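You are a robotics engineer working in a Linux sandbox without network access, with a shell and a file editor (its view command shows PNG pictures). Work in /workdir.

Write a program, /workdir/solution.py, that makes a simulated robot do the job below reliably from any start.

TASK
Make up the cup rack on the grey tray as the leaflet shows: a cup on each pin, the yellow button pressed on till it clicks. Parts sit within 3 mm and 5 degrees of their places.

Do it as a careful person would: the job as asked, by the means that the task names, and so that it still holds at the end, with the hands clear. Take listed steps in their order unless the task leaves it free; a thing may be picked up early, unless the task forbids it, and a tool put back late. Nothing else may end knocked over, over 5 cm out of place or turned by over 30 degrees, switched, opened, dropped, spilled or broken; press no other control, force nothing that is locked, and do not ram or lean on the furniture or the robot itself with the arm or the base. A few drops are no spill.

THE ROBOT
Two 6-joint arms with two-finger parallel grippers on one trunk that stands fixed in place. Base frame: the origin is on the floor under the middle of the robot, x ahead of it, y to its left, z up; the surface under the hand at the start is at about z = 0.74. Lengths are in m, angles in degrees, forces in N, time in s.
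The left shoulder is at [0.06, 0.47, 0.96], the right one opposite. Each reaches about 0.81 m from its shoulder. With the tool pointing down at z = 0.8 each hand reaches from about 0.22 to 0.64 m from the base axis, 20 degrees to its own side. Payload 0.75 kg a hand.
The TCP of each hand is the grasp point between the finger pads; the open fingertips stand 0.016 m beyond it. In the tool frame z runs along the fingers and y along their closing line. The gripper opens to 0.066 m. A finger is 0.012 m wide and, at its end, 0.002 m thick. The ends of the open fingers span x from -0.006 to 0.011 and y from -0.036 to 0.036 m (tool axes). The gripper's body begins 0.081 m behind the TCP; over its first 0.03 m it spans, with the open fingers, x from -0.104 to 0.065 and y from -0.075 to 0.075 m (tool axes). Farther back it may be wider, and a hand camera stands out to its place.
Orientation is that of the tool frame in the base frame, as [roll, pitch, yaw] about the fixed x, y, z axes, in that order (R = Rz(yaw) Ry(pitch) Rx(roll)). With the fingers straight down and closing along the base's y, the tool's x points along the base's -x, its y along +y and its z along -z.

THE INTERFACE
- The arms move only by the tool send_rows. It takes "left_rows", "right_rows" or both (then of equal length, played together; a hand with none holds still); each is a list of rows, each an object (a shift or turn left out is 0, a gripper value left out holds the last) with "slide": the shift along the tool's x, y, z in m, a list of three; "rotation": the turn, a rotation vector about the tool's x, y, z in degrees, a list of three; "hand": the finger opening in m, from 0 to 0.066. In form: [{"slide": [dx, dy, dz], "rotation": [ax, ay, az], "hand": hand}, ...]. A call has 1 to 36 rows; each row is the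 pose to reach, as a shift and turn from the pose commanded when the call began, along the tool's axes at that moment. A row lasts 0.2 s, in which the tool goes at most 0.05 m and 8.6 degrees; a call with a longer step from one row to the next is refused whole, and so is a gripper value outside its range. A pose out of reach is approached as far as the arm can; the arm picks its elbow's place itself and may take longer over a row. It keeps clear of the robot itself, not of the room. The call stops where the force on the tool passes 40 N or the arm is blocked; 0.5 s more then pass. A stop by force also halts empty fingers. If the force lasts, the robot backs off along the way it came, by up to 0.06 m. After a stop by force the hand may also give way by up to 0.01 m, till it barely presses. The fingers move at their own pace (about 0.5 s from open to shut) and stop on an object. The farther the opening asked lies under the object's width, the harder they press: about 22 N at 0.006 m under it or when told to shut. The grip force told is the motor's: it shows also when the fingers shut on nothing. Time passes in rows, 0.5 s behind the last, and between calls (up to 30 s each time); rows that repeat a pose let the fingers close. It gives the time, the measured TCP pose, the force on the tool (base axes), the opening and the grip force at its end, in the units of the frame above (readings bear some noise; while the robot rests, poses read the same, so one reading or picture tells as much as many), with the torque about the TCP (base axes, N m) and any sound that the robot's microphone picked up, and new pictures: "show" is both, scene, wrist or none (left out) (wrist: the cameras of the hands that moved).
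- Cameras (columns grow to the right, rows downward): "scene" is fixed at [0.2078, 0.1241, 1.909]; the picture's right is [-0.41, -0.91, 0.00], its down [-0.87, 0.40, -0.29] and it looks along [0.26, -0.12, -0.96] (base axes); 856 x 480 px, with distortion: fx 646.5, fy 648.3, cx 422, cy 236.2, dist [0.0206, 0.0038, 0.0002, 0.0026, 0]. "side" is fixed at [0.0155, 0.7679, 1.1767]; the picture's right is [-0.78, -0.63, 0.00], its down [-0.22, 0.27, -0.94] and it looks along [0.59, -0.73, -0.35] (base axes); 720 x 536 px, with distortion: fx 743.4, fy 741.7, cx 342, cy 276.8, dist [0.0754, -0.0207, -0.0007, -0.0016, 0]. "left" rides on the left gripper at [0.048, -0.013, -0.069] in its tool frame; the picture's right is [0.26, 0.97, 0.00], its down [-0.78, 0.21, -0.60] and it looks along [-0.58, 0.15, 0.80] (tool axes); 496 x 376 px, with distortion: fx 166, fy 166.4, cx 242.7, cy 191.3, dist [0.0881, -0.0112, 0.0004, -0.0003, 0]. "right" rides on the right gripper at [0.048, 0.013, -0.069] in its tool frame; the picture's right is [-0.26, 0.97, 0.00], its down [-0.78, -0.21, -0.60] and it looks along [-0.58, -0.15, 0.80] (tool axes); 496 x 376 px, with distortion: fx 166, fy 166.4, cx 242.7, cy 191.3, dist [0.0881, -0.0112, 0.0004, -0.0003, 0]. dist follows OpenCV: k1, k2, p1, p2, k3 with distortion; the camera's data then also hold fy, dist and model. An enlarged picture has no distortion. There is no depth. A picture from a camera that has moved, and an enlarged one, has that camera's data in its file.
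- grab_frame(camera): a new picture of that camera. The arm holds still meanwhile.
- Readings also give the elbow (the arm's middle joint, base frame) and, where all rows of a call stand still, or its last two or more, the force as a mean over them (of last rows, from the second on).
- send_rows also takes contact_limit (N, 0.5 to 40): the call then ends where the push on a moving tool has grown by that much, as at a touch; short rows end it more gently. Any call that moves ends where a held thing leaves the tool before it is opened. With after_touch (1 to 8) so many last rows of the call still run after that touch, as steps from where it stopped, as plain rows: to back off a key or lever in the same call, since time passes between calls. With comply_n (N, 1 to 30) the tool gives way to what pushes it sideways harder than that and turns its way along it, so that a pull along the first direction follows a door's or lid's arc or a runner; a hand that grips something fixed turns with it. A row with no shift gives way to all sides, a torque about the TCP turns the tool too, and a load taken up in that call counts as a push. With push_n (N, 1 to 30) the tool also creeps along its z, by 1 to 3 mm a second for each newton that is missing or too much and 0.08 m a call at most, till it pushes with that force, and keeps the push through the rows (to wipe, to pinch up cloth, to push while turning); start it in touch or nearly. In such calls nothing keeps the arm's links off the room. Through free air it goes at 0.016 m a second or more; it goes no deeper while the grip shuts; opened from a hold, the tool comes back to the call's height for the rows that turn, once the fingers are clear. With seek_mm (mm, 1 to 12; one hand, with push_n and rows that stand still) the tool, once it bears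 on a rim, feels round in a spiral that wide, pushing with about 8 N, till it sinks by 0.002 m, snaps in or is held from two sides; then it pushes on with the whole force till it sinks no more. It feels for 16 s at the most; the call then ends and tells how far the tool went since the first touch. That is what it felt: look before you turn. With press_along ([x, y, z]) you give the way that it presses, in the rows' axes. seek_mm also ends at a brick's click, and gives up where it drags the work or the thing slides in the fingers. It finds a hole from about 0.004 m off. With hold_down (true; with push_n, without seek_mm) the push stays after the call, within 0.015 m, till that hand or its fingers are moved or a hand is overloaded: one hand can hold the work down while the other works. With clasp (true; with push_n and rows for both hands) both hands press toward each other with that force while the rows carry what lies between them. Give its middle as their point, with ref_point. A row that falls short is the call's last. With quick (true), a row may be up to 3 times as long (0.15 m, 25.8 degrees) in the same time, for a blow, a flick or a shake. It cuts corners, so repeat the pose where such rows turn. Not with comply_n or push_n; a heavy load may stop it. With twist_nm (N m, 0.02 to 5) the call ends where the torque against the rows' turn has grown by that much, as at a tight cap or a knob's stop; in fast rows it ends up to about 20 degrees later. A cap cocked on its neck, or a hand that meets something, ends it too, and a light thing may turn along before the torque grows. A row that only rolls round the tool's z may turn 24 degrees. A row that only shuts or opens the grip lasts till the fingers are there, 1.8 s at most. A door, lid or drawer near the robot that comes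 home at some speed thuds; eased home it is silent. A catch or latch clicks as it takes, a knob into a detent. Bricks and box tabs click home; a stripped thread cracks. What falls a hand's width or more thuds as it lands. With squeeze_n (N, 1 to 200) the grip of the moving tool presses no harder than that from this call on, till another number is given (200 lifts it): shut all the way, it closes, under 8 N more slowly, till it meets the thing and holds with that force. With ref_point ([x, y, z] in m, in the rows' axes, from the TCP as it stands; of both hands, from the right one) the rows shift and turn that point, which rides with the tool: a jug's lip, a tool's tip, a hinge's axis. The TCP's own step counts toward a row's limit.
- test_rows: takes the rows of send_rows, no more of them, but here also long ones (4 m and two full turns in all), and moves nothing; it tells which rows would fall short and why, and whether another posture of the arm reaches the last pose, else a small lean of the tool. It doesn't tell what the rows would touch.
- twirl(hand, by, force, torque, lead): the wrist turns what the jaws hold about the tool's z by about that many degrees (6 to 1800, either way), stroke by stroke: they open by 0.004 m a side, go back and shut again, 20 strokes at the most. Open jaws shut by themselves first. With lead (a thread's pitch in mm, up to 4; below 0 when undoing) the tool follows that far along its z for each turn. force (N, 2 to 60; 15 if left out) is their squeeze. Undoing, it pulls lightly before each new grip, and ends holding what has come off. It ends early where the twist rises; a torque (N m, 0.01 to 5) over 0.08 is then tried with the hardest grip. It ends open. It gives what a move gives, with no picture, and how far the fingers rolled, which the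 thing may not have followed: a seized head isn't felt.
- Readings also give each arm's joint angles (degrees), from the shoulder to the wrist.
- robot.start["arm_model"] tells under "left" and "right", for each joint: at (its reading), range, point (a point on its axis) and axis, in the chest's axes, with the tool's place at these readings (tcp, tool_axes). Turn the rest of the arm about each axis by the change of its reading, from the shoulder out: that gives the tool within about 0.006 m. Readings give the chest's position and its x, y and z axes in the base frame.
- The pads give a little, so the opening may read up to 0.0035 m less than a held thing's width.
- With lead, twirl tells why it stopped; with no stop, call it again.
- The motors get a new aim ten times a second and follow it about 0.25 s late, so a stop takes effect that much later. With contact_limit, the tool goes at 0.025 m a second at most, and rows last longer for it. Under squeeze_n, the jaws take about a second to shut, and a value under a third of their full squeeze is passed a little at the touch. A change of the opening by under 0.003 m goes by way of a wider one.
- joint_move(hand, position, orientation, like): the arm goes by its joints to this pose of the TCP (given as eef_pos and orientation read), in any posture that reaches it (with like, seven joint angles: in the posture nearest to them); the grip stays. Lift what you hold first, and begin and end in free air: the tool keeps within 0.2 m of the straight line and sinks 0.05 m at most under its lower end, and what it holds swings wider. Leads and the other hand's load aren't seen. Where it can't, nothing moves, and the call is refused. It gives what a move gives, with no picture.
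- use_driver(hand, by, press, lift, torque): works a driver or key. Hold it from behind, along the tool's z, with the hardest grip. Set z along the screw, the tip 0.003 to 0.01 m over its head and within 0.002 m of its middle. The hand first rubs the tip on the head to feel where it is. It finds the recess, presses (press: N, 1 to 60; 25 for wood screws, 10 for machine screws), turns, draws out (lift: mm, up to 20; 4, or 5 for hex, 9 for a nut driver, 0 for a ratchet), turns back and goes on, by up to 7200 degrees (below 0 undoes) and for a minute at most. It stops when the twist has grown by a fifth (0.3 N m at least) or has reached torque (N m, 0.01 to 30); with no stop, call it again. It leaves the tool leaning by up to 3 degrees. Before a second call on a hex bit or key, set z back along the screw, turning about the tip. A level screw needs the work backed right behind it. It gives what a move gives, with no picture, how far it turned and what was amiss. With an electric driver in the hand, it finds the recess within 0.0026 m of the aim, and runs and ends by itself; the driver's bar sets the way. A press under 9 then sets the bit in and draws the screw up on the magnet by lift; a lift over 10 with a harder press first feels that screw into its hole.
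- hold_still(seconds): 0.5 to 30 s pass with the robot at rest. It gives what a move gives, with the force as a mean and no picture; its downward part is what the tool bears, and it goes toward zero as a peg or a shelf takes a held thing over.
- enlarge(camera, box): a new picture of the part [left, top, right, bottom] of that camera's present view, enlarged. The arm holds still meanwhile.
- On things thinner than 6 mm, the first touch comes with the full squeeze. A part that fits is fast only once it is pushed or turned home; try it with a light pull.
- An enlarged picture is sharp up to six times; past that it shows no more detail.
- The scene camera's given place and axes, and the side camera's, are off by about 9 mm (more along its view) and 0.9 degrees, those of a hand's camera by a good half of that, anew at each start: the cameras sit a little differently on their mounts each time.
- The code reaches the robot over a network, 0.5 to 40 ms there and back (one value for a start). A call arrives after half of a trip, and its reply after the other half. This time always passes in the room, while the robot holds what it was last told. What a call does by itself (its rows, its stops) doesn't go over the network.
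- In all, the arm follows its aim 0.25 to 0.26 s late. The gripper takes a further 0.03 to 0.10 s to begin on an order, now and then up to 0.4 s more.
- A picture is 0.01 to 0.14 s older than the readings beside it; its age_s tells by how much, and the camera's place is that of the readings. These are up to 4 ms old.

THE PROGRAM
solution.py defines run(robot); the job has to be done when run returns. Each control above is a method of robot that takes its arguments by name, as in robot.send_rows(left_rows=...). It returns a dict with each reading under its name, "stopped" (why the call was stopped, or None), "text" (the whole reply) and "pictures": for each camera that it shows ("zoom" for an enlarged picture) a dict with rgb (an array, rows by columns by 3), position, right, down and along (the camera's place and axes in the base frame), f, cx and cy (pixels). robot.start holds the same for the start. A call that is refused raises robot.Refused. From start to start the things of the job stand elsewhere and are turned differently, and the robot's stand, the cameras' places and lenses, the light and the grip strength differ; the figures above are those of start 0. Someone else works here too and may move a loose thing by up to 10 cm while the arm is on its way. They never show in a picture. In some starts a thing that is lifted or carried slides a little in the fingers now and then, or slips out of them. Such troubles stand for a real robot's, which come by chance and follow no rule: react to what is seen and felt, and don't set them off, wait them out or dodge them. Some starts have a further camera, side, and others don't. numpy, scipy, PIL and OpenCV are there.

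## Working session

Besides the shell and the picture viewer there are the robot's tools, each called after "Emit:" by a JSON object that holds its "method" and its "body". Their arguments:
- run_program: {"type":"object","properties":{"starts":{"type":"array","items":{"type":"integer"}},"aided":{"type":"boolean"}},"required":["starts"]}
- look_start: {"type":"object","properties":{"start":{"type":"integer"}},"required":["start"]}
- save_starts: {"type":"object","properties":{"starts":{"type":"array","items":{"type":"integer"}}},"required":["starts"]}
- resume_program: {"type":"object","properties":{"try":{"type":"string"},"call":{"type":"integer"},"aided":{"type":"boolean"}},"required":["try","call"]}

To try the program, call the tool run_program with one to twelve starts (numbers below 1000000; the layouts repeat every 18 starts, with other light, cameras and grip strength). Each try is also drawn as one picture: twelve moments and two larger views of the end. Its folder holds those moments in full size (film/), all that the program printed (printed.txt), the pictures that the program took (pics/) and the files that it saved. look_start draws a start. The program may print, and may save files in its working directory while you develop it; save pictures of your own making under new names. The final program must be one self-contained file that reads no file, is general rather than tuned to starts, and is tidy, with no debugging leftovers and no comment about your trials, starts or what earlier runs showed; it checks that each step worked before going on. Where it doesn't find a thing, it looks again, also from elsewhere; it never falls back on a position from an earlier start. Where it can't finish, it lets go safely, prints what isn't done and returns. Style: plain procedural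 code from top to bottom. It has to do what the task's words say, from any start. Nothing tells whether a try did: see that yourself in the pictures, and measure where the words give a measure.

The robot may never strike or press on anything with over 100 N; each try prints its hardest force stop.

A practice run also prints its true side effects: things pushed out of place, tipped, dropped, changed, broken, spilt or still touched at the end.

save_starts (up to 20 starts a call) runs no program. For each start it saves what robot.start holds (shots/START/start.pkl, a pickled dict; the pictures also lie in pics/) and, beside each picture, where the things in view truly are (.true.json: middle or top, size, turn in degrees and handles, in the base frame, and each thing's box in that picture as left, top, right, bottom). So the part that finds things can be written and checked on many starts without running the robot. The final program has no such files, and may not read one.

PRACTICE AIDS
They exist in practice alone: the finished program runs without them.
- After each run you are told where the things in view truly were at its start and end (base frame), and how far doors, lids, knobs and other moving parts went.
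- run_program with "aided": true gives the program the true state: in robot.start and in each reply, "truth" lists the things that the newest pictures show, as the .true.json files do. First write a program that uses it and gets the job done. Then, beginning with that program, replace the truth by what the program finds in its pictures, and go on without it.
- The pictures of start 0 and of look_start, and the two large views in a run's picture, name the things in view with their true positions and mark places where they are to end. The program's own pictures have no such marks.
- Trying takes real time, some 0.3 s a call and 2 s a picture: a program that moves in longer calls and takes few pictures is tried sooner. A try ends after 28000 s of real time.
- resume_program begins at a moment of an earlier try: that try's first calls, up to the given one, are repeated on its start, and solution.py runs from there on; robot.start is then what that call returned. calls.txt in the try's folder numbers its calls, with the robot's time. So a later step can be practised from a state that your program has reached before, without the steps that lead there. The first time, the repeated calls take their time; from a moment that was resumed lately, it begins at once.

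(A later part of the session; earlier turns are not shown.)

```bash
cd /workdir; cat src/e_look.py src/g_plan.py
```

```text
# ---------------------------------------------------------------- looking with a hand's camera

NOWHERE = pose((0, 0, -9))


def zoomed(robot, camera, view, points, least=2.0, most=3.0):
    """An enlarged view of the part of a view in which the given points of the room lie."""
    pixels = project(view, carry(inverse(where(view["camera"])), points))
    pixels = np.clip(pixels, 0, view["size"])
    half = view["size"] / np.clip((view["size"] / (np.ptp(pixels, axis=0) + 16)).min(), least, most) / 2
    middle = np.clip((pixels.min(0) + pixels.max(0)) / 2, half, view["size"] - half)
    corners = [int(round(value)) for value in (*(middle - half), *(middle + half))]
    return make_view(take(robot.enlarge(camera=camera, box=corners))["pictures"]["zoom"], view["camera"])


def hand_views(robot, hand, points=None):
    views = [make_view(take(robot.grab_frame(camera=hand))["pictures"][hand], hand + " camera")]
    if points is not None:
        views.append(zoomed(robot, hand, views[0], points))
    return views


def fit_camera_to_fingers(view, hand):
    """Finds how the camera sits on the hand from the outline of the open fingers."""
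    fingers = [hand + "+", hand + "-"]
    view = dict(view, image=np.maximum(view["image"], np.percentile(view["image"], 24, axis=(0, 1)).astype(np.float32)))
    return overall(locate([view], fingers, {hand + " camera": slack(4.5, 0.4)}, 0.93, 4, 10000)[0])


def lost(name):
    """A thing whose place isn't known is kept far under the floor."""
    return where(name)[2, 3] < 0


def standing():
    """The things whose place is known, that are not part of the robot and not in a hand."""
    return [name for name in BODIES if BODIES[name]["kind"] in SHAPES and lineage(name)[-1] not in HANDS and not lost(name)]


def in_sight(view):
    """The parts that a view should show well enough to go by, each with the slack that it has."""
    slacks = {}
    for name in standing():
        if name not in ("leaflet", "stand") and samples(view, name)[:, 15].sum() > 6:
            give = 0.3 if BODIES[name]["parent"] else 0.8 if name == "tray" else 1.5
            slacks[name] = slack((give, give, 0), (0, 0, 0.3 * give))
    return slacks


def sight(hand, views, stray=None, spread=None):
    """Finds the hand's true pose among the things around it; a stray one may be off by `spread`.

    Gives how well each thing matched, or nothing where the hand wasn't found.
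    """
    arm, slacks = ARMS[hand], in_sight(views[0])
    if sum(samples(view, name)[:, 15].sum() for view in views for name in slacks) < 60:
        return {}
    before = {name: BODIES[name]["pose"] for name in [hand, *slacks]}
    if stray in slacks:
        slacks[stray] = spread
    for doubt in (arm["doubt"], arm["doubt"] + arm["first doubt"]):
        free = {hand: hand_slack(hand, doubt) + slack(0.3, 0.08), **slacks}
        wide = np.trace(free[hand][:3, :3]) > (9 * MM) ** 2
        matches, left = locate(views, list(slacks), free, *((0.85, 4, 16000) if wide else (0.7, 2, 3000)), stray)
        worst = min(matches, key=lambda name: matches[name][1] - 0.3 * (name == stray))
        rest = {name: match for name, match in matches.items() if name != worst}
        if overall(matches) > 0.6 or overall(rest) > 0.68 and sum(shown for shown, _ in rest.values()) > 60:
            arm["doubt"] = doubt
            learn(hand, where(hand), left + slack(0.2, 0.05))
            if matches[worst][1] < 0.45:
                BODIES[worst]["pose"] = before[worst]
            return matches
        for name in before:
            BODIES[name]["pose"] = before[name]
    return {}


# ---------------------------------------------------------------- keeping clear, and choosing grips

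def skin(solids, spacing):
    """Points all over the faces of some solids."""
    points = []
    for part in solids:
        for triangle in part["corners"][ConvexHull(part["corners"]).simplices]:
            count = int(2 * length(triangle - np.roll(triangle, 1, 0)).max() / spacing) + 1
            mix = [(a, b, count - a - b) for a in range(count + 1) for b in range(count + 1 - a)]
            points.append(np.array(mix) / count @ triangle)
    points = np.vstack([part["corners"] for part in solids] + points)
    return points[np.unique(np.round(points / spacing), axis=0, return_index=True)[1]]


SKINS = {kind: skin(SHAPES[kind]["solids"], (14 if kind in (*HANDS, "forearm") else 8) * MM)
         for kind in ("left", "right", "forearm", "finger+", "finger-", "bar", "pin", "cup", "button")}


def gap(points, spare=(), reach=0.05):
    """For each set of points, how far it is from the nearest standing thing."""
    flat = points.reshape(-1, 3).astype(np.float32)
    least = np.minimum(4 * (flat[:, 2] - TABLE), reach)
    low = np.flatnonzero(flat[:, 2] < TABLE + 0.33)
    x, y, z = flat[low].T.copy()
    for name in standing():
        if name in spare:
            continue
        frame, solids = where(name), SHAPES[BODIES[name]["kind"]]["solids"]
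        corners = carry(frame, np.vstack([part["corners"] for part in solids]))
        start, end = corners.min(0) - reach, corners.max(0) + reach
        near = low[(z < end[2]) & (x > start[0]) & (x < end[0]) & (y > start[1]) & (y < end[1])]
        local = carry(inverse(frame), flat[near])
        for part in solids if len(near) else ():
            least[near] = np.minimum(least[near], (local @ part["planes"][:, :3].T + part["planes"][:, 3]).max(1))
    return least.reshape(points.shape[:-1]).min(-1)


def clearance(hand, joints, width, spare=()):
    """For each set of joint angles, the room that arm, hand and load have; the fingers may touch `spare`."""
    frames = true_pose(hand, joints)
    forearms = frames @ pose(-HAND_LENGTH * UP, turn("ZY", -joints[..., 5], -joints[..., 4]))
    near = [SKINS["finger+"] + (0, width / 2, 0), SKINS["finger-"] - (0, width / 2, 0)]
    load = ARMS[hand]["holds"]
    if load:
        near.append(carry(BODIES[load]["pose"], SKINS[BODIES[load]["kind"]]))
    body = np.minimum(gap(carry(frames, SKINS[hand])), gap(carry(forearms, SKINS["forearm"])))
    return np.minimum(gap(carry(frames, np.vstack(near)), spare), np.maximum(body - 5 * MM, 0.4 * body))


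def leg_costs(hand, starts, ends, width, count):
    """What straight moves of the joints cost, by their length and by how near they come to things."""
    joints = np.linspace(starts, ends, count)
    frames = true_pose(hand, joints.reshape(-1, 6)).reshape(count, -1, 4, 4)
    room = clearance(hand, joints.reshape(-1, 6), width).reshape(count, -1)
    load = ARMS[hand]["holds"]
    lowest = (frames @ BODIES[load]["pose"] if load else frames)[..., 2, 3]
    toll = 1 + 12 * np.clip(1 - room / 0.035, 0, 2) ** 2 + 3 * np.clip((TABLE + 0.13 - lowest) / 0.05, 0, 1)
    steps = length(np.diff(frames[..., :3, 3], axis=0)) + 0.001 * np.abs(ends - starts).max(-1) / count
    least = np.minimum(np.minimum(room[0], room[-1]) - 2 * MM, 8 * MM)
    return (steps * (toll[1:] + toll[:-1]) / 2).sum(0) + 100 * (room.min(0) < least) + 100 * (room[-1] < -2 * MM)


def ways_out(hand, joints, width):
    """The cheapest few stops above and behind a pose, with what it costs to get there."""
    frame = true_pose(hand, joints)
    inward = unit((SHOULDER[hand] - frame[:3, 3]) * (1, 1, 0))
    shifts = [up * UP + back * inward + side * np.cross(UP, inward) for up in (0, 0.035, 0.075, 0.115, 0.16, 0.2)
              for back, side in ((0, 0), (0.03, 0), (0.07, 0), (0.13, 0), (0.06, 0.06), (0.06, -0.06))]
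    stops = joints_for(hand, shifted(frame, np.array(shifts)))
    stops = np.vstack([joints, stops[leeway(hand, stops) > 0]])
    return stops, leg_costs(hand, np.broadcast_to(joints, stops.shape), stops, width, 9)


def travel(robot, hand, goal, width=None, anyway=False):
    """Takes the hand to a pose by a way that keeps clear of everything known, or `anyway` by the best there is."""
    if not ARMS[hand]["aim known"]:
        renew_aim(robot, hand)
    opening = READING[hand + "_grip_width"] if width is None else max(width, READING[hand + "_grip_width"])
    start, end = ARMS[hand]["joints"], joints_for(hand, goal)
    (outs, out_costs), (ins, in_costs) = ways_out(hand, start, opening), ways_out(hand, end, opening)
    first, second = np.indices((len(outs), len(ins))).reshape(2, -1)
    known = out_costs[first] + in_costs[second]
    places = [true_pose(hand, stops)[:, :3, 3] for stops in (outs, ins)]
    span = length(places[0][first] - places[1][second])
    lower = np.minimum(places[0][first, 2], places[1][second, 2])
    tried = np.unique(np.concatenate([np.argsort(known + span - liking * lower)[:6] for liking in (0, 2, 4, 8, 30)]))
    costs = known[tried] + leg_costs(hand, outs[first[tried]], ins[second[tried]], opening, 24)
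    best = tried[costs.argmin()]
    if costs.min() > 100 and not anyway:
        return False
    return follow(robot, hand, [outs[first[best]], ins[second[best]], end], width=width)


def park(robot, hand):
    side = np.sign(SHOULDER[hand][1])
    goal = pose(SHOULDER[hand] + (0.09, 0.3 * side, 0.11), tool_axes(73 * side, 10))
    return length(where(hand)[:3, 3] - goal[:3, 3]) < 0.05 or any(travel(robot, hand, goal, None, True) for _ in range(3))


# For each kind of part, in the leaflet's order and in mm: its width and height, the heights at which it
# may be held (the best first), the opening to come with, how far out the pads meet its axis, how far it is
# lifted before it is carried off, how deep it goes into its seat and how well it has to be centred for
# that; then in N what the hand bears while it carries the part and once that rests in its seat.
FIGURES = ("width", "top", "holds", "opening", "pad", "lift", "depth", "within", "weight", "rests")
PARTS = {"bar": dict(zip(FIGURES, (40, 18, (10,), 56, 15, 32, 22, 1.5, 6.5, 5))),
         "button": dict(zip(FIGURES, (26, 16, (10,), 46, 13, 40, 9, 0.7, 0, 0))),
         "pin": dict(zip(FIGURES, (16, 143, (88, 100, 112, 122), 36, 9, 50, 17, 0.7, 0.6, -3))),
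         "cup": dict(zip(FIGURES, (40, 88, (56, 76), 58, 9, 40, 85, 1.0, 0.3, -2)))}
SETBACKS = Counter()


def pad(kind):
    """The point between the fingers that is brought to a part's axis."""
    return pose(np.array([3.4, 0, PARTS[kind]["pad"]]) * MM)


def grip_pose(kind, axes, height, along=0):
    """The hand's pose in the frame of a part."""
    return pose(np.stack(np.broadcast_arrays(0, along, height), -1) * MM, axes) @ inverse(pad(kind))


def stand_off(kind, height):
    """The hand's step back along its fingers to where it is well clear of a part."""
    return pose((0, 0, -(PARTS[kind]["top"] - height + 38) * MM))


def reach_costs(hand, frames):
    joints = joints_for(hand, frames)
    room = leeway(hand, joints)
    return np.where(room > 0, 3 * np.exp(-room / 4) + np.clip(np.abs(joints[..., 3]) - 30, 0, None) / 40, np.inf)


def station_costs(hand, kind, frames, height, rise, spare, most=6):
    """What it costs to have the hand at each pose, with the way in along the fingers and the way up."""
    ways = np.stack([frames, frames @ stand_off(kind, height), raised(frames, rise)])
    costs = reach_costs(hand, ways).max(0)
    order = np.argsort(costs)
    chosen = order[np.isfinite(costs[order])][:most]
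    out = np.full(len(frames), np.inf)
    if len(chosen):
        ways = np.concatenate([ways, [frames @ twist(untwist(stand_off(kind, height)) / 2)]])[:, chosen]
        room = clearance(hand, joints_for(hand, ways).reshape(-1, 6), PARTS[kind]["opening"] * MM, spare)
        room = room.reshape(4, -1).min(0)
        out[chosen] = np.where(room > 1.5 * MM, costs[chosen] + 6 * np.exp(-room / (5 * MM)), np.inf)
    return out


def round_station(hand, name, place, rise, lean, height):
    """The best azimuth, and its cost, for holding a round part at a place."""
    kind = BODIES[name]["kind"]
    offsets = np.array([0, 3, -3, 7, -7, 13, -13, 21, -21, 32, -32, 45, -45, 60, -60, 78, -78])
    azimuths = bearing(hand, place) + offsets
    frames = pose(place) @ grip_pose(kind, tool_axes(azimuths, lean), height)
    before = dict(BODIES[name])
    attach(name, None, pose(place))
    costs = station_costs(hand, kind, frames, height, rise, [name], len(offsets)) + np.abs(offsets) / 100
    BODIES[name].update(before)
    return costs.min(), azimuths[costs.argmin()]


def plan_round(name, place, rise, hands=HANDS, origin=None):
    """The cheapest way for one hand to take a round part and set it at a place, coming down by `rise`."""
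    kind = BODIES[name]["kind"]
    origin = where(name)[:3, 3] if origin is None else origin
    best = {"cost": np.inf}
    options = [(abs(lean - 20) / 25 + max(lean - 33, 0) / 4 + 0.4 * rank, lean, height)
               for lean in (5, 12, 20, 27, 33, 37, 41, 44, 47, 51) for rank, height in enumerate(PARTS[kind]["holds"])]
    for base, lean, height in sorted(options):
        for hand in hands:
            cost = base + SETBACKS[name, hand] + 2 * SETBACKS[name, hand, lean]
            if cost > best["cost"] - 0.3 or max(length((end - SHOULDER[hand])[:2]) for end in (origin, place)) \
                    > 0.61 + 0.21 * np.sin(np.radians(lean)):
                continue
            put_cost, put_azimuth = round_station(hand, name, place, rise, lean, height)
            if cost + put_cost < best["cost"]:
                take_cost, take_azimuth = round_station(hand, name, origin, PARTS[kind]["lift"] * MM, lean, height)
                if cost + put_cost + take_cost < best["cost"]:
                    best = {"cost": cost + put_cost + take_cost, "hand": hand, "name": name, "height": height,
                            "lean": lean, "grip": grip_pose(kind, tool_axes(take_azimuth, lean), height),
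                            "turn": put_azimuth - take_azimuth}
    return best


# At long reach the bar is as much as a shoulder can raise. So the hand may close on it a little
# askew, and it tips the bar onto its near edge, which brings the arm in, before it takes the weight.

SIDES, LEANS = (values.ravel() for values in np.meshgrid((90, -90), (10, 20, 28, 35, 40, 45)))
SKEWS, ROLLS = (values.ravel() for values in np.meshgrid((-4, 0, 4), np.arange(-12, 13, 4)))
TIPS = np.arange(-36, 37, 6)
BAR_HOLDS = grip_pose("bar", tool_axes(SIDES, LEANS), np.full(len(LEANS), 10))
BAR_GRIPS = pose(10 * MM * UP, turn("zy", SKEWS, ROLLS)) @ pose(-10 * MM * UP) @ BAR_HOLDS[:, None]
BAR_EDGES = np.sign(TIPS)[:, None] * (20 * MM, 0, 0)
BAR_TIPS = pose(BAR_EDGES, turn("y", TIPS)) @ pose(-BAR_EDGES)
HOLD_COSTS = np.abs(LEANS - 20) / 25 + np.clip(LEANS - 35, 0, None) / 5
GRIP_COSTS = SKEWS ** 2 / 16 + ROLLS ** 2 / 50
TIP_COSTS = TIPS ** 2 / 900


def strain_costs(hand, frames):
    """What it costs to bear the bar at each pose, by its moment and the arm's about the shoulder."""
    elbow, wrist, tool = arm_chain(hand, joints_for(hand, frames))
    moment = sum(weight * length((point - SHOULDER[hand])[..., :2])
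                 for weight, point in ((8.5, elbow), (7.9, wrist), (11, tool[..., :3, 3])))
    return reach_costs(hand, frames) + np.exp((moment - 13.1) / 0.35)


def rough_bar_costs(hand, origins, goal):
    """For each origin and hold, what carrying the bar would cost with nothing in the way."""
    origins = origins[..., None, None, :, :]
    return (HOLD_COSTS + strain_costs(hand, raised(goal, 0.035) @ BAR_HOLDS)
            + (GRIP_COSTS + reach_costs(hand, origins @ BAR_GRIPS)).min(-1)
            + (TIP_COSTS + strain_costs(hand, origins @ BAR_TIPS @ BAR_HOLDS[:, None])).min(-1))


def bar_station(hand, frame, grips, rise):
    before = dict(BODIES["bar"])
    attach("bar", None, frame)
    costs = station_costs(hand, "bar", frame @ grips, 10, rise, ["bar"], 8)
    BODIES["bar"].update(before)
    return costs


def plan_bar(origin, goal):
    """The cheapest way for one hand to carry the bar from one pose to another."""
    best = {"cost": np.inf}
    options = [(cost + SETBACKS["bar", hand, LEANS[k]], hand, k)
               for hand in HANDS for k, cost in enumerate(rough_bar_costs(hand, origin, goal))]
    for cost, hand, k in sorted(options)[:6]:
        if cost >= best["cost"]:
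            break
        hold, tipped = BAR_HOLDS[k], origin @ BAR_TIPS @ BAR_HOLDS[k]
        room = clearance(hand, joints_for(hand, tipped), 0.04, ["bar"])
        tips = np.where(room > 2 * MM, TIP_COSTS + strain_costs(hand, tipped) + 6 * np.exp(-room / (5 * MM)), np.inf)
        grips = GRIP_COSTS + bar_station(hand, origin, BAR_GRIPS[k], 0)
        cost = (HOLD_COSTS[k] + tips.min() + grips.min() + strain_costs(hand, raised(goal, 0.035) @ hold)
                + bar_station(hand, goal, hold[None], 0.035)[0] + SETBACKS["bar", hand, LEANS[k]])
        if cost < best["cost"]:
            best = {"cost": cost, "hand": hand, "name": "bar", "height": 10, "lean": LEANS[k], "turn": 0, "hold": hold,
                    "grip": BAR_GRIPS[k, grips.argmin()], "tip": BAR_TIPS[tips.argmin()]}
    return best


def plan_hook(origin, end):
    """The cheapest way to have the corners of the open fingertips in two of the bar's holes at both poses."""
    side, lean, along = (values.ravel() for values in np.meshgrid((0, 180), (15, 22, 28, 34, 40), (-105, -35, 35, 105)))
    grips = pose(np.c_[0 * along, along, 0 * along + 14] * MM, tool_axes(side, lean)) @ pose((-8.3 * MM, 0, -16 * MM))
    plans = []
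    for hand in HANDS:
        costs = np.abs(lean - 22) / 25 + np.abs(along) / 70 + sum(bar_station(hand, frame, grips, 0) for frame in (origin, end))
        plans.append({"cost": costs.min(), "hand": hand, "name": "bar", "height": 10, "grip": grips[costs.argmin()]})
    return min(plans, key=lambda plan: plan["cost"])


def plan_slide(goal, limit):
    """Where to slide the bar, and how, so that it can be taken to its goal for less than the limit."""
    origin = where("bar")
    x, y, yaw = (values.ravel() for values in np.meshgrid(np.arange(-0.12, 0.05, 0.008), np.arange(-0.15, 0.16, 0.025),
                                                         np.arange(-16, 17, 4)))
    steps = np.c_[x, y, np.zeros((len(x), 3)), np.radians(yaw)]
    ways = origin @ twist(np.linspace(0.25, 1, 4)[:, None, None] * steps)
    outline = SKINS["bar"][(np.abs(SKINS["bar"][:, 2] - 0.012) < 0.004)][::2]
    room = gap(carry(ways, outline), ["bar"])
    free = (room.min(0) > min(gap(carry(origin, outline)[None], ["bar"])[0] - MM, 9 * MM)) & (room[-1] > 11 * MM)
    ends, toll = ways[-1, free], (8 * np.hypot(x, y) + np.abs(yaw) / 16 + 3 * np.exp(-room[-1] / 0.008))[free]
    rough = toll + np.min([rough_bar_costs(hand, ends, goal).min(-1) for hand in HANDS], 0)
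    best = {"cost": limit}
    for k in np.argsort(rough)[:25]:
        cost = toll[k] + plan_bar(ends[k], goal)["cost"] if rough[k] < best["cost"] else np.inf
        if cost < best["cost"]:
            plan = plan_hook(origin, ends[k])
            if np.isfinite(plan["cost"]):
                best = dict(plan, cost=cost, end=ends[k])
    return best
```

```bash
cd /workdir; cat src/h_handle.py dev/trim.py
```

```text
# ---------------------------------------------------------------- taking and setting down

def corners_of(name, frame=None):
    corners = np.vstack([part["corners"] for part in SHAPES[BODIES[name]["kind"]]["solids"]])
    return carry(where(name) if frame is None else frame, corners)


def miss(hand, goal, point):
    """How far a point of the hand is from where it would be with the hand at the goal."""
    return carry(where(hand), point) - carry(goal, point)


def steer(robot, hand, goal, point, within, height=2 * MM, tries=4):
    """Corrects the hand till a point of it is sideways within that distance of its goal."""
    for _ in range(tries):
        error = miss(hand, goal, point)
        if length(error[:2]) < within and abs(error[2]) < height:
            return True
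        glide(robot, hand, raised(goal, error[2] * (abs(error[2]) < height)), 0.012)
    return length(miss(hand, goal, point)[:2]) < within


def upright_like(frame, yaw):
    return pose(frame[:3, 3], turn("z", yaw))


def holding(hand, kind):
    return abs(READING[hand + "_grip_width"] / MM - PARTS[kind]["width"] - 1) < 6


def see_load(hand, views):
    """Finds how the held part lies in the fingers, through which it may have slid; tells whether it was found."""
    name = ARMS[hand]["holds"]
    before, grip = BODIES[name]["pose"], where(hand) @ pad(BODIES[name]["kind"])
    near = slack_about(name, grip, slack((2, 0.6, 2), (1.5, 4, 1.5)))
    far = slack_about(name, grip, slack((5, 1, 5), (3, 10, 3)))
    best, frame = 0.46, before
    for spread, tries in ((near, 2000), (near + slack((0, 0, 18), 0), 6000), (far + slack((0, 0, 12), 0), 12000)):
        if best < 0.68:
            BODIES[name]["pose"] = before
            share = overall(locate(views, [name], {name: spread}, 0.72, 3, tries)[0])
            if share > best + 0.04:
                best, frame = share, BODIES[name]["pose"]
    BODIES[name]["pose"] = frame
    return best > 0.5


def see_part(robot, hand, name, give):
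    """Looks at a standing part with a hand's camera; tells whether it is there."""
    bar = BODIES[name]["kind"] == "bar"
    views = hand_views(robot, hand, None if bar else corners_of(name))
    matches = sight(hand, views, name, slack((give, give, 0), (0, 0, 0.4 * give * bar)))
    return name in matches and matches[name][1] > 0.5


def approach(robot, plan, opening):
    """Brings the open hand to its planned pose on a part, looking twice; tells whether the part is there."""
    hand, name, grip = plan["hand"], plan["name"], plan["grip"]
    kind = BODIES[name]["kind"]
    back, middle = stand_off(kind, plan["height"]), pad(kind)[:3, 3]
    attach(name, BODIES[name]["parent"], upright_like(where(name), heading(where(name)[:3, 0]) * (kind == "bar")))
    if not park(robot, HANDS[hand == "left"]) or not travel(robot, hand, where(name) @ grip @ back, opening):
        return False
    if not see_part(robot, hand, name, 4):
        return False
    joints = joints_for(hand, where(name) @ grip)
    if leeway(hand, joints) < -5 or clearance(hand, joints[None], opening, [name])[0] < -MM:
        return False
    steer(robot, hand, where(name) @ grip @ twist(0.8 * untwist(back)), middle, 3 * MM, 4 * MM)
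    glide(robot, hand, where(name) @ grip @ pose((0, 0, -11 * MM)))
    if not see_part(robot, hand, name, 1.5):
        glide(robot, hand, where(hand) @ back)
        return False
    steer(robot, hand, where(name) @ grip @ pose((0, 0, -6 * MM * ("end" in plan))), middle, 1.3 * MM, 1.5 * MM)
    return True


def pick(robot, plan):
    """Takes a part as planned and lifts it; gives the seat that it came from, if it is in the hand."""
    hand, name = plan["hand"], plan["name"]
    kind = BODIES[name]["kind"]
    if not approach(robot, plan, PARTS[kind]["opening"] * MM):
        return None
    resting, home = where(name), (BODIES[name]["parent"], BODIES[name]["pose"])
    set_grip(robot, hand, 0)
    if holding(hand, kind):
        attach(name, hand)
        ARMS[hand]["holds"] = name
        start = where(hand)
        if kind == "bar":
            BODIES[name]["pose"], start = inverse(plan["hold"]), resting @ plan["tip"] @ plan["hold"]
            ARMS[hand]["bears"] = 2
            glide(robot, hand, start, free=False)
        ARMS[hand]["bears"] = PARTS[kind]["weight"]
        any(glide(robot, hand, raised(start, PARTS[kind]["lift"] * MM), 0.006) for _ in range(3))
        if holding(hand, kind):
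            return home
        attach(name, home[0], resting)
    let_go(robot, hand, plan)
    return None


def slide_bar(robot, plan):
    """Draws the bar over the table with the fingertips in two of its holes."""
    hand = plan["hand"]
    if not approach(robot, plan, OPEN):
        return False
    glide(robot, hand, where("bar") @ plan["grip"], 0.005, free=False)
    ARMS[hand]["bears"] = -4
    glide(robot, hand, where("bar") @ plan["grip"], 0.005, free=False)
    attach("bar", hand)
    glide(robot, hand, plan["end"] @ plan["grip"], 0.008, free=False)
    attach("bar", None, pose((*where("bar")[:2, 3], TABLE), turn("z", heading(where("bar")[:3, 0]))))
    ARMS[hand]["bears"] = 0
    glide(robot, hand, raised(where(hand), 0.015), 0.008, free=False)
    glide(robot, hand, where(hand) @ pose((0, 0, -0.035)))
    return see_part(robot, hand, "bar", 8)


def seat_pose(seat):
    parent, local = seat
    return local if parent is None else where(parent) @ local


def over_seat(hand, seat, yaw, height):
    """The hand's pose that has its load upright at a height over a seat."""
    load = BODIES[ARMS[hand]["holds"]]
    frame = seat_pose(seat)
    return raised(frame if load["kind"] == "bar" else upright_like(frame, yaw), height) @ inverse(load["pose"])


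def height_over(name, seat):
    return where(name)[2, 3] - seat_pose(seat)[2, 3]


def depth_of(kind, seat):
    """How far a part goes down into or onto a seat."""
    return PARTS[kind]["depth"] * MM if seat[0] else 0


def off_seat(name, seat):
    """How far a part is from its seat: the bar by the height of its ends, the others by their feet."""
    if name == "bar":
        return np.abs(carry(inverse(seat_pose(seat)) @ where(name), [(0, -0.17, 0), (0, 0.17, 0)])[:, 2]).max()
    return length(where(name)[:3, 3] - seat_pose(seat)[:3, 3])


def look_over(robot, hand, seat):
    """Finds the held part in the hand and the hand over the seat; tells whether the seat is there."""
    name = ARMS[hand]["holds"]
    kind = BODIES[name]["kind"]
    around = carry(seat_pose(seat), [(x, y, depth_of(kind, seat)) for x in (-0.03, 0.03) for y in (-0.03, 0.03)])
    views = hand_views(robot, hand, None if kind == "bar" else np.vstack([around, where(name)[:3, 3]]))
    if not see_load(hand, views):
        return False
    bearers = lineage(seat[0])
    matches = sight(hand, views, bearers[-1] if bearers else None, slack((1.5, 1.5, 0), (0, 0, 0.5)))
    return not bearers or overall({name: matches.get(name, (0, 0)) for name in bearers}) > 0.5


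def centre(robot, hand, seat, yaw):
    """Brings the held part, by sight, to just over the mouth of its seat; tells whether it is there."""
    name = ARMS[hand]["holds"]
    kind = BODIES[name]["kind"]
    within = PARTS[kind]["within"] * MM if seat[0] else 4 * MM
    for height, allowed in ((12 * MM, 3 * within), (4 * MM, within)):
        if not holding(hand, kind) or not look_over(robot, hand, seat):
            return False
        steer(robot, hand, over_seat(hand, seat, yaw, depth_of(kind, seat) + height), BODIES[name]["pose"][:3, 3],
              allowed, max(height / 3, 2 * MM), 5)
    return True


def lower(robot, hand, seat, yaw):
    """Brings the held part down into or onto its seat, right home; tells whether it is seen to be there."""
    name = ARMS[hand]["holds"]
    kind = BODIES[name]["kind"]
    depth, blind = depth_of(kind, seat), 0
    for _ in range(6):
        if not centre(robot, hand, seat, yaw):
            blind += 1
        else:
            glide(robot, hand, over_seat(hand, seat, yaw, max(depth - 11 * MM, -2 * MM)), 0.005, free=False)
            if height_over(name, seat) < max(depth - 5 * MM, 4 * MM):
                if depth > 20 * MM:
                    glide(robot, hand, over_seat(hand, seat, yaw, 4 * MM), 0.01, free=False)
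                ARMS[hand]["bears"] = PARTS[kind]["rests"]
                glide(robot, hand, over_seat(hand, seat, yaw, -3 * MM), 0.004, free=False)
                look_over(robot, hand, seat)
                if off_seat(name, seat) < 6 * MM and holding(hand, kind):
                    return True
        if not holding(hand, kind):
            break
        ARMS[hand]["bears"] = PARTS[kind]["weight"]
        glide(robot, hand, raised(where(hand), depth + (14 + 20 * blind) * MM - height_over(name, seat)), 0.008)
        if blind > 1:
            break
    return False


def press(robot, hand, seat):
    """Pushes the held button down, harder and harder, till it clicks; tells whether it did."""
    goal = shifted(where(hand), seat_pose(seat)[:3, 3] - where("button")[:3, 3] - 2 * MM * UP)
    for push in range(3, 22, 3):
        if not clicked():
            ARMS[hand]["bears"] = -push
            glide(robot, hand, goal, 0.005, free=False)
    return clicked()


def clicked():
    return bool(SOUNDS) and SOUNDS[-1] != "pop"


def let_go(robot, hand, plan):
    """Takes the load off the arm, opens the fingers by stages, so that nothing is jolted, and backs off."""
    kind = BODIES[plan["name"]]["kind"]
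    if abs(ARMS[hand]["bears"]) > 4:
        ARMS[hand]["bears"] = 0
        glide(robot, hand, where(hand), 0.008, free=False)
    width = READING[hand + "_grip_width"]
    for opening in (width - 2 * MM, width + 2 * MM, width + 6 * MM) if holding(hand, kind) else ():
        set_grip(robot, hand, opening)
    set_grip(robot, hand, (PARTS[kind]["opening"] - 3) * MM)
    ARMS[hand].update(holds=None, bears=0)
    glide(robot, hand, where(hand) @ stand_off(kind, plan["height"]), 0.012)


def put(robot, plan, seat, yaw):
    """Carries the held part to a seat and sets it there, still held; tells whether that worked."""
    hand, name = plan["hand"], plan["name"]
    kind = BODIES[name]["kind"]
    for _ in range(4):
        if not holding(hand, kind):
            break
        see_load(hand, hand_views(robot, hand))
        if travel(robot, hand, over_seat(hand, seat, yaw, depth_of(kind, seat) + 24 * MM)):
            return lower(robot, hand, seat, yaw)
    return False


def is_seated(robot, hand, name, seat):
    """Looks whether a part that was let go lies as it should; if not, it counts as loose where it is."""
    views = hand_views(robot, hand, None if name == "bar" else corners_of(name))
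    matches = sight(hand, views, name, slack((1.5, 1.5, 4), (1, 1, 0.5)))
    if name in matches and matches[name][1] > 0.5 and off_seat(name, seat) > 4 * MM:
        attach(name, None)
        return False
    if seat[0]:
        attach(name, seat[0], seat_pose(seat))
    else:
        attach(name, None, pose((*where(name)[:2, 3], TABLE), turn("z", heading(where(name)[:3, 0]))))
    return True


def move_part(robot, plan, seat):
    """Takes a part to a seat, or else back to where it came from; tells whether it got to the seat."""
    hand, name = plan["hand"], plan["name"]
    home = pick(robot, plan)
    if not home:
        return False
    SOUNDS.clear()
    done = put(robot, plan, seat, plan["turn"]) and (name != "button" or not seat[0] or press(robot, hand, seat))
    if not done and holding(hand, BODIES[name]["kind"]):
        seat = home
        put(robot, plan, home, 0)
    if not holding(hand, BODIES[name]["kind"]):
        attach(name, None, NOWHERE)
        let_go(robot, hand, plan)
        return False
    attach(name, seat[0], seat_pose(seat))
    let_go(robot, hand, plan)
    return is_seated(robot, hand, name, seat) and done
def trim(robot, hand, point, target, within, tries=10):
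    arm, pair = ARMS[hand], [0, 4]; log=[]
    for _ in range(tries):
        places = carry(true_pose(hand, arm["joints"] + 0.01 * np.eye(7, 6)[pair + [6]]), [point])[:, 0, :2]
        log.append('%.1f'%(length(target[:2] - places[2])*1e3))
        if length(target[:2] - places[2]) < within:
            break
        step = np.zeros(6)
        step[pair] = 0.01 * np.linalg.solve((places[:2] - places[2]).T, target[:2] - places[2])
        step *= np.abs(step) * (1, 0, 0, 0, 0.35, 0) > 0.025
        way = np.where(step == 0, arm["way"], np.sign(step))
        aim = arm_joints(hand, arm["aim"]) + 0.8 * step + (way - arm["way"]) * (0.22, 0, 0, 0, 0.06, 0)
        arm["way"] = way
        send(robot, hand, arm_chain(hand, np.array([aim] * 2))[2])
    return ' '.join(log)
```

```bash
cd /workdir; cat src/i_survey.py src/j_job.py
```

```text
# ---------------------------------------------------------------- finding things on the table

CELL = 2.5 * MM
GRID = np.stack(np.meshgrid(np.arange(0.18, 0.84, CELL), np.arange(-0.8, 0.8, CELL), TABLE), -1)[:, :, 0]


def set_up_things(robot):
    add_body("scene camera", None, camera_pose(robot.start["pictures"]["scene"]))
    add_body("stand", "stand", pose(TABLE * UP))
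    for name in ("tray", "leaflet", "bar", "block", "button"):
        add_body(name, name, NOWHERE)
    for number, socket in enumerate(SOCKETS, 1):
        add_body(f"pin {number}", "pin", pose(np.r_[socket, 13] * MM), "block")
        add_body(f"cup {number}", "cup", NOWHERE)


def from_above(view, height):
    """A view as it would look from straight above, for what lies at one height over the table."""
    if ("above", height) not in view:
        pixels = project(view, carry(inverse(where(view["camera"])), GRID + height * UP))
        view["above", height] = {"image": colours(view["image"], pixels), "valid": in_picture(view, pixels)}
    return view["above", height]


def right_colour(flat, kind):
    """Where in a view from above the colour suits the top of a kind of thing."""
    rgb = flat["image"]
    usual = np.median(rgb[flat["valid"]].mean(-1)) if flat["valid"].any() else 0
    if kind == "bar":
        return cv2.dilate(rgb.mean(-1), np.ones((9, 9))) < usual
    if kind == "cup":
        whiteness = cv2.dilate(2 * rgb.min(-1) - rgb.max(-1), np.ones((7, 7)))
        return cv2.erode(whiteness, np.ones((5, 5))) > 0.9 * usual
    if kind == "button":
        yellow = (rgb[..., :2].min(-1) - rgb[..., 2]) / (rgb.sum(-1) + 20)
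        around = cv2.circle(np.zeros((21, 21), np.uint8), (10, 10), 10, 1)
        return cv2.erode(yellow, np.ones((5, 5))) > np.maximum(1.5 * cv2.dilate(yellow, around), 0.15)
    return True


def scan(view, kind, count):
    """The likeliest poses for a kind of thing that stands on the table, by its level top edges."""
    rows = SHAPES[kind]["edges"]
    rows = rows[(np.abs(rows[:, 5]) < 0.01) & (np.maximum(rows[:, 8], rows[:, 11]) > 0.9)]
    rows = rows[np.searchsorted(np.cumsum(rows[:, 15]), (np.arange(90) + 0.5) / 90 * rows[:, 15].sum())]
    heights = np.round(rows[:, 2] / (8 * MM)) * 8 * MM
    border, maps, round_part = 80, {}, kind in ("cup", "button")
    for height in set(heights):
        flat = from_above(view, height)
        maps[height] = np.pad(edge_maps(flat, 2 - round_part) * flat["valid"],
                              ((0, 0), (border, border), (border, border)))
    normals = np.cross(UP, rows[:, 3:6])
    signs = np.sign((normals * rows[:, 12:15]).sum(1).round(6))
    angles = np.arctan2(normals[:, 1], normals[:, 0]) + np.pi * (signs < 0)
    best, yaws = np.zeros(GRID.shape[:2], np.float32), np.zeros(GRID.shape[:2])
    for yaw in (0,) if round_part else range(-90, 90, 2):
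        layers = np.round((angles + np.radians(yaw)) * 6 / np.pi).astype(int) % 12 + 12 * (signs == 0)
        cells = np.round(rows[:, :3] @ turn("z", yaw).T / CELL).astype(int) + border
        score = np.zeros_like(best)
        for height, layer, (x, y, _) in zip(heights, layers, cells):
            score += maps[height][layer, y:y + len(best), x:x + best.shape[1]]
        best, yaws = np.maximum(best, score), np.where(score > best, yaw, yaws)
    best *= right_colour(from_above(view, heights[0]), kind)
    peaks = np.argwhere((best > 0) & (best == cv2.dilate(best, np.ones((11, 11)))))
    peaks = sorted(map(tuple, peaks), key=lambda peak: -best[peak])[:count]
    return [pose(GRID[peak], turn("z", yaws[peak])) for peak in peaks]


def find(view, name, frames):
    """Tries a lost thing at each of some poses, and leaves it where it matches the view best, if well enough."""
    kind, names = BODIES[name]["kind"], with_riders(name)
    camera = BODIES[view["camera"]]["pose"]
    planar = {name: slack((4, 4, 0), (0, 0, 2))}
    best, best_frame = 0.73 if kind == "cup" else 0.6, NOWHERE
    for frame in frames:
        attach(name, None, frame)
        if gap(raised(frame, 0.01)[None, None, :3, 3], names)[0] < 0.008:
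            continue
        shown = fit([view], names, planar)[0][name][0]
        frame = where(name)
        share = overall(fit([view], names, {**planar, view["camera"]: slack((0, 0, 12), 0)}, (2, 1.5, 1.5))[0])
        BODIES[view["camera"]]["pose"] = camera
        if share > best and shown > {"button": 5, "cup": 12}.get(kind, 40):
            best, best_frame = share, frame
    attach(name, None, best_frame)


def find_lost(view):
    """Seeks every lost thing that stands on the table."""
    for kind in ("tray", "leaflet", "block", "bar", "button", "cup"):
        names = [name for name in named(kind) if lost(name) and not BODIES[name]["parent"]]
        if names and kind != "leaflet":
            frames = scan(view, kind, 16 if kind == "cup" else 8)
            if kind in ("tray", "block"):
                frames += [frame @ pose(axes=turn("z", 180)) for frame in frames]
            for name in names:
                find(view, name, frames)
        elif names and not lost("tray"):
            attach("leaflet", None, where("tray") @ pose((0.19, 0, 0)))
            find(view, "leaflet", search(view, names, "leaflet", slack((45, 90, 0), (0, 0, 4)), 4, 30000))


def seats(kind):
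    """Where the parts of a kind belong: on what, and at which pose in its frame. The outermost come first."""
    places = {"bar": [("tray", (0, 0, 20))], "button": [("tray", (*STUD, 18))],
              "pin": [("bar", (0, y, 1)) for y in HOLES],
              "cup": [(pin, (0, 0, 58)) for pin in named("pin") if BODIES[pin]["parent"] == "bar"]}[kind]
    return sorted([(parent, pose(np.array(place) * MM)) for parent, place in places],
                  key=lambda seat: -abs(seat_pose(seat)[1, 3]))


def sitter(seat):
    """The name of the part that is at a seat, if any."""
    return next((name for name, body in BODIES.items()
                 if body["parent"] == seat[0] and length(body["pose"][:3, 3] - seat[1][:3, 3]) < 0.01), None)


def shows(view, name, least, unseen):
    """Whether a view shows a thing about where it is taken to be; `unseen` is the answer where it is hidden."""
    before, rides = BODIES[name]["pose"], BODIES[name]["parent"] is not None
    shown, share = fit([view], [name], {name: slack((2, 2, 0), (rides, rides, 0.7))}, (5, 3, 2, 1.5, 1.5))[0][name]
    if rides or length(BODIES[name]["pose"][:3, 3] - before[:3, 3]) < 3 * MM:
        BODIES[name]["pose"] = before
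    return share > least if shown > 5 else unseen


def check_riders(robot, view, root):
    """Checks the parts in the block or on the tray, and tries the lost ones at the empty places there."""
    close = zoomed(robot, "scene", view, np.vstack([corners_of(root), corners_of(root) + 0.14 * UP]), 2, 5)
    free = {root: slack((3, 3, 0), (0, 0, 1.5)), "scene camera": slack((5, 5, 12), 0.2)}
    before = {name: BODIES[name]["pose"] for name in free}
    fit([close], with_riders(root), free, (9, 7, 5, 3, 2, 1.5))
    for name in sorted(with_riders(root), key=lambda name: -len(lineage(name)))[:-1]:
        if len(with_riders(name)) == 1 and not shows(close, name, 0.33, True):
            attach(name, None, NOWHERE)
    for name in [name for kind in PARTS for name in named(kind) if lost(name) and not BODIES[name]["parent"]]:
        kind = BODIES[name]["kind"]
        for seat in seats(kind) + [("block", pose(np.r_[socket, 13] * MM)) for socket in SOCKETS if kind == "pin"]:
            if lost(name) and root in lineage(seat[0]) and not sitter(seat):
                attach(name, seat[0], seat_pose(seat))
                if not shows(close, name, 0.47, False):
                    attach(name, None, NOWHERE)
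    for name in free:
        BODIES[name]["pose"] = before[name]


def look_from_above(robot):
    """Checks all that is known in the scene camera's picture, and seeks there what is not."""
    for hand in HANDS:
        park(robot, hand)
    view = make_view(take(robot.grab_frame(camera="scene"))["pictures"]["scene"], "scene camera")
    known = [name for name in standing() if name != "stand" and not BODIES[name]["parent"]]
    if known:
        fit([view], known, {"scene camera": slack(2, 0.1)})
    for name in known:
        if not shows(view, name, 0.5, True):
            attach(name, None, NOWHERE)
    find_lost(view)
    if not known:
        found = [name for name in standing() if name != "stand"]
        free = {name: slack((4, 4, 0), (0, 0, 2)) for name in found if not BODIES[name]["parent"]}
        fit([view], found, {"scene camera": slack((9, 9, 12), 0.9), **free}, (3, 2, 2, 1.5, 1.5, 1.5))
    for root in ("block", "tray"):
        if not lost(root):
            check_riders(robot, view, root)
    return view


def look_with_hand(robot, hand, swing):
    """Looks over the table from high up; tells whether the hand's camera and its place were found."""
    azimuth = swing * np.sign(SHOULDER[hand][1])
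    goal = pose(SHOULDER[hand] + turn("z", azimuth) @ (0.38, 0, 0.04), tool_axes(azimuth, 10))
    if not park(robot, HANDS[hand == "left"]) or not travel(robot, hand, goal, OPEN):
        return False
    view = hand_views(robot, hand)[0]
    ARMS[hand]["camera found"] = ARMS[hand]["camera found"] or fit_camera_to_fingers(view, hand) > 0.8
    placed = ARMS[hand]["camera found"] and bool(sight(hand, [view]))
    if placed or lost("tray"):
        find_lost(view)
    return placed


def missing():
    return [name for name in BODIES if lost(name) and name not in ("leaflet", "block")]


def survey(robot):
    """Looks over the table; while something is missing, also more closely and from the hands."""
    view = look_from_above(robot)
    for x, y in ((x, y) for y in (0, 0.3, -0.3, 0.6, -0.6) for x in (0.65, 0.35)):
        if missing():
            find_lost(zoomed(robot, "scene", view, np.array([(x, y, TABLE)]), 2.5, 2.5))
    for swing, hand in ((swing, hand) for swing in (-45, -5, -70) for hand in HANDS):
        if missing():
            look_with_hand(robot, hand, swing)


# ---------------------------------------------------------------- the job

def empty_seats(kind):
    return [seat for seat in seats(kind) if not sitter(seat)]


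def table_spots(name):
    """Free places on the table, between the two arms, as seats."""
    spots = np.array([(x, y, TABLE) for x in np.arange(0.27, 0.48, 0.04) for y in np.arange(-0.2, 0.21, 0.04)])
    room = gap(spots[:, None] + 0.03 * UP * (1, 0, 0) + np.array([0.015, 0.06])[:, None] * UP, [name], 0.06)
    order = np.argsort(length(spots - (0.35, 0, TABLE)) - 5 * room)
    return [(None, pose(spot)) for spot in spots[order[room[order] > 0.04]]]


def plan_to(name, seat, origin=None):
    rise = depth_of(BODIES[name]["kind"], seat) + 20 * MM
    return dict(plan_round(name, seat_pose(seat)[:3, 3], rise, origin=origin), seat=seat)


def plan_clearing():
    """A move to a free place for a cup that would be hard to get at behind the full rack, if there is one."""
    add_body("full rack", "full rack", pose(), "tray")
    cups = [name for name in named("cup") if not lost(name) and not BODIES[name]["parent"]]
    hard = [name for name in cups if plan_to(name, (None, where(name)))["cost"] > 8 and SETBACKS[name] < 2]
    del BODIES["full rack"]
    plans = [plan_to(name, spot) for name in hard for spot in table_spots(name)[:3]]
    return min(plans + [{"cost": np.inf}], key=itemgetter("cost"))


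def plan_next(kind):
    """The move that fills the outermost empty seat; where no hand reaches both ends, the first half of it."""
    order = seats(kind)
    if kind == "pin" and not any(map(sitter, order)):
        best = plan_clearing()
        if "hand" in best:
            SETBACKS[best["name"]] += 1
            return best
    first = next(number for number, seat in enumerate(order) if not sitter(seat))
    goal, later = order[first], order[first + 1:]
    loose = [name for name in named(kind) if not lost(name) and name not in map(sitter, order)]
    passing = [sitter(seat) for seat in later if kind == "pin" and sitter(seat)]
    best = {"cost": np.inf}
    for name in loose + passing:
        best = min(best, plan_to(name, goal), key=itemgetter("cost"))
    if best["cost"] < RELAY_COST + 2 or not loose:
        return best
    relays = [seat for seat in later[::-1] if not sitter(seat)][:2] if kind == "pin" else table_spots(loose[0])[:4]
    for relay in relays:
        onward = plan_to(loose[0], goal, seat_pose(relay)[:3, 3])["cost"] + RELAY_COST
        for name in loose:
            if onward < best["cost"]:
                plan = plan_to(name, relay)
                best = min(best, dict(plan, cost=plan["cost"] + onward), key=itemgetter("cost"))
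    return best


def mount_bar(robot):
    """Sets the bar into the cradles; where it lies too far off to be lifted, it is first drawn nearer."""
    seat = seats("bar")[0]
    if (where("bar")[:3, 1] @ where("tray")[:3, 1]) < 0:
        attach("bar", None, where("bar") @ pose(axes=turn("z", 180)))
    plan = plan_bar(where("bar"), seat_pose(seat))
    if plan["cost"] > 6 and SETBACKS["slides"] < 3:
        slide = plan_slide(seat_pose(seat), plan["cost"] - 1.5)
        if "end" in slide:
            SETBACKS["slides"] += 1
            return slide_bar(robot, slide)
    return try_plan(robot, dict(plan, seat=seat))


def try_plan(robot, plan):
    """Carries a plan out; one that fails is dearer the next time."""
    if "hand" not in plan:
        return False
    if move_part(robot, plan, plan["seat"]):
        return True
    SETBACKS.update([(plan["name"], plan["hand"]), (plan["name"], plan["hand"], plan["lean"])])
    return False


def undone():
    """The kinds of part that are not all in their places, in the leaflet's order."""
    return [kind for kind in PARTS if sum(bool(sitter(seat)) for seat in seats(kind)) < len(named(kind))]


RELAY_COST = 5


def run(robot):
    set_up_arms(robot)
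    set_up_things(robot)
    look_from_above(robot)
    for hand in HANDS:
        any(look_with_hand(robot, hand, swing) for swing in (-42, -20, -60, 0))
    failures = 0
    for _ in range(60):
        survey(robot)
        if not undone() or failures > 6:
            break
        kind = undone()[0]
        if lost("tray") or kind == "bar" and lost("bar"):
            worked = False
        else:
            worked = mount_bar(robot) if kind == "bar" else try_plan(robot, plan_next(kind))
        failures = 0 if worked else failures + 1
    for hand in HANDS:
        park(robot, hand)
    for kind in undone():
        print(f"Not done: {len(named(kind)) - sum(bool(sitter(seat)) for seat in seats(kind))} x {kind} not in place.")
```

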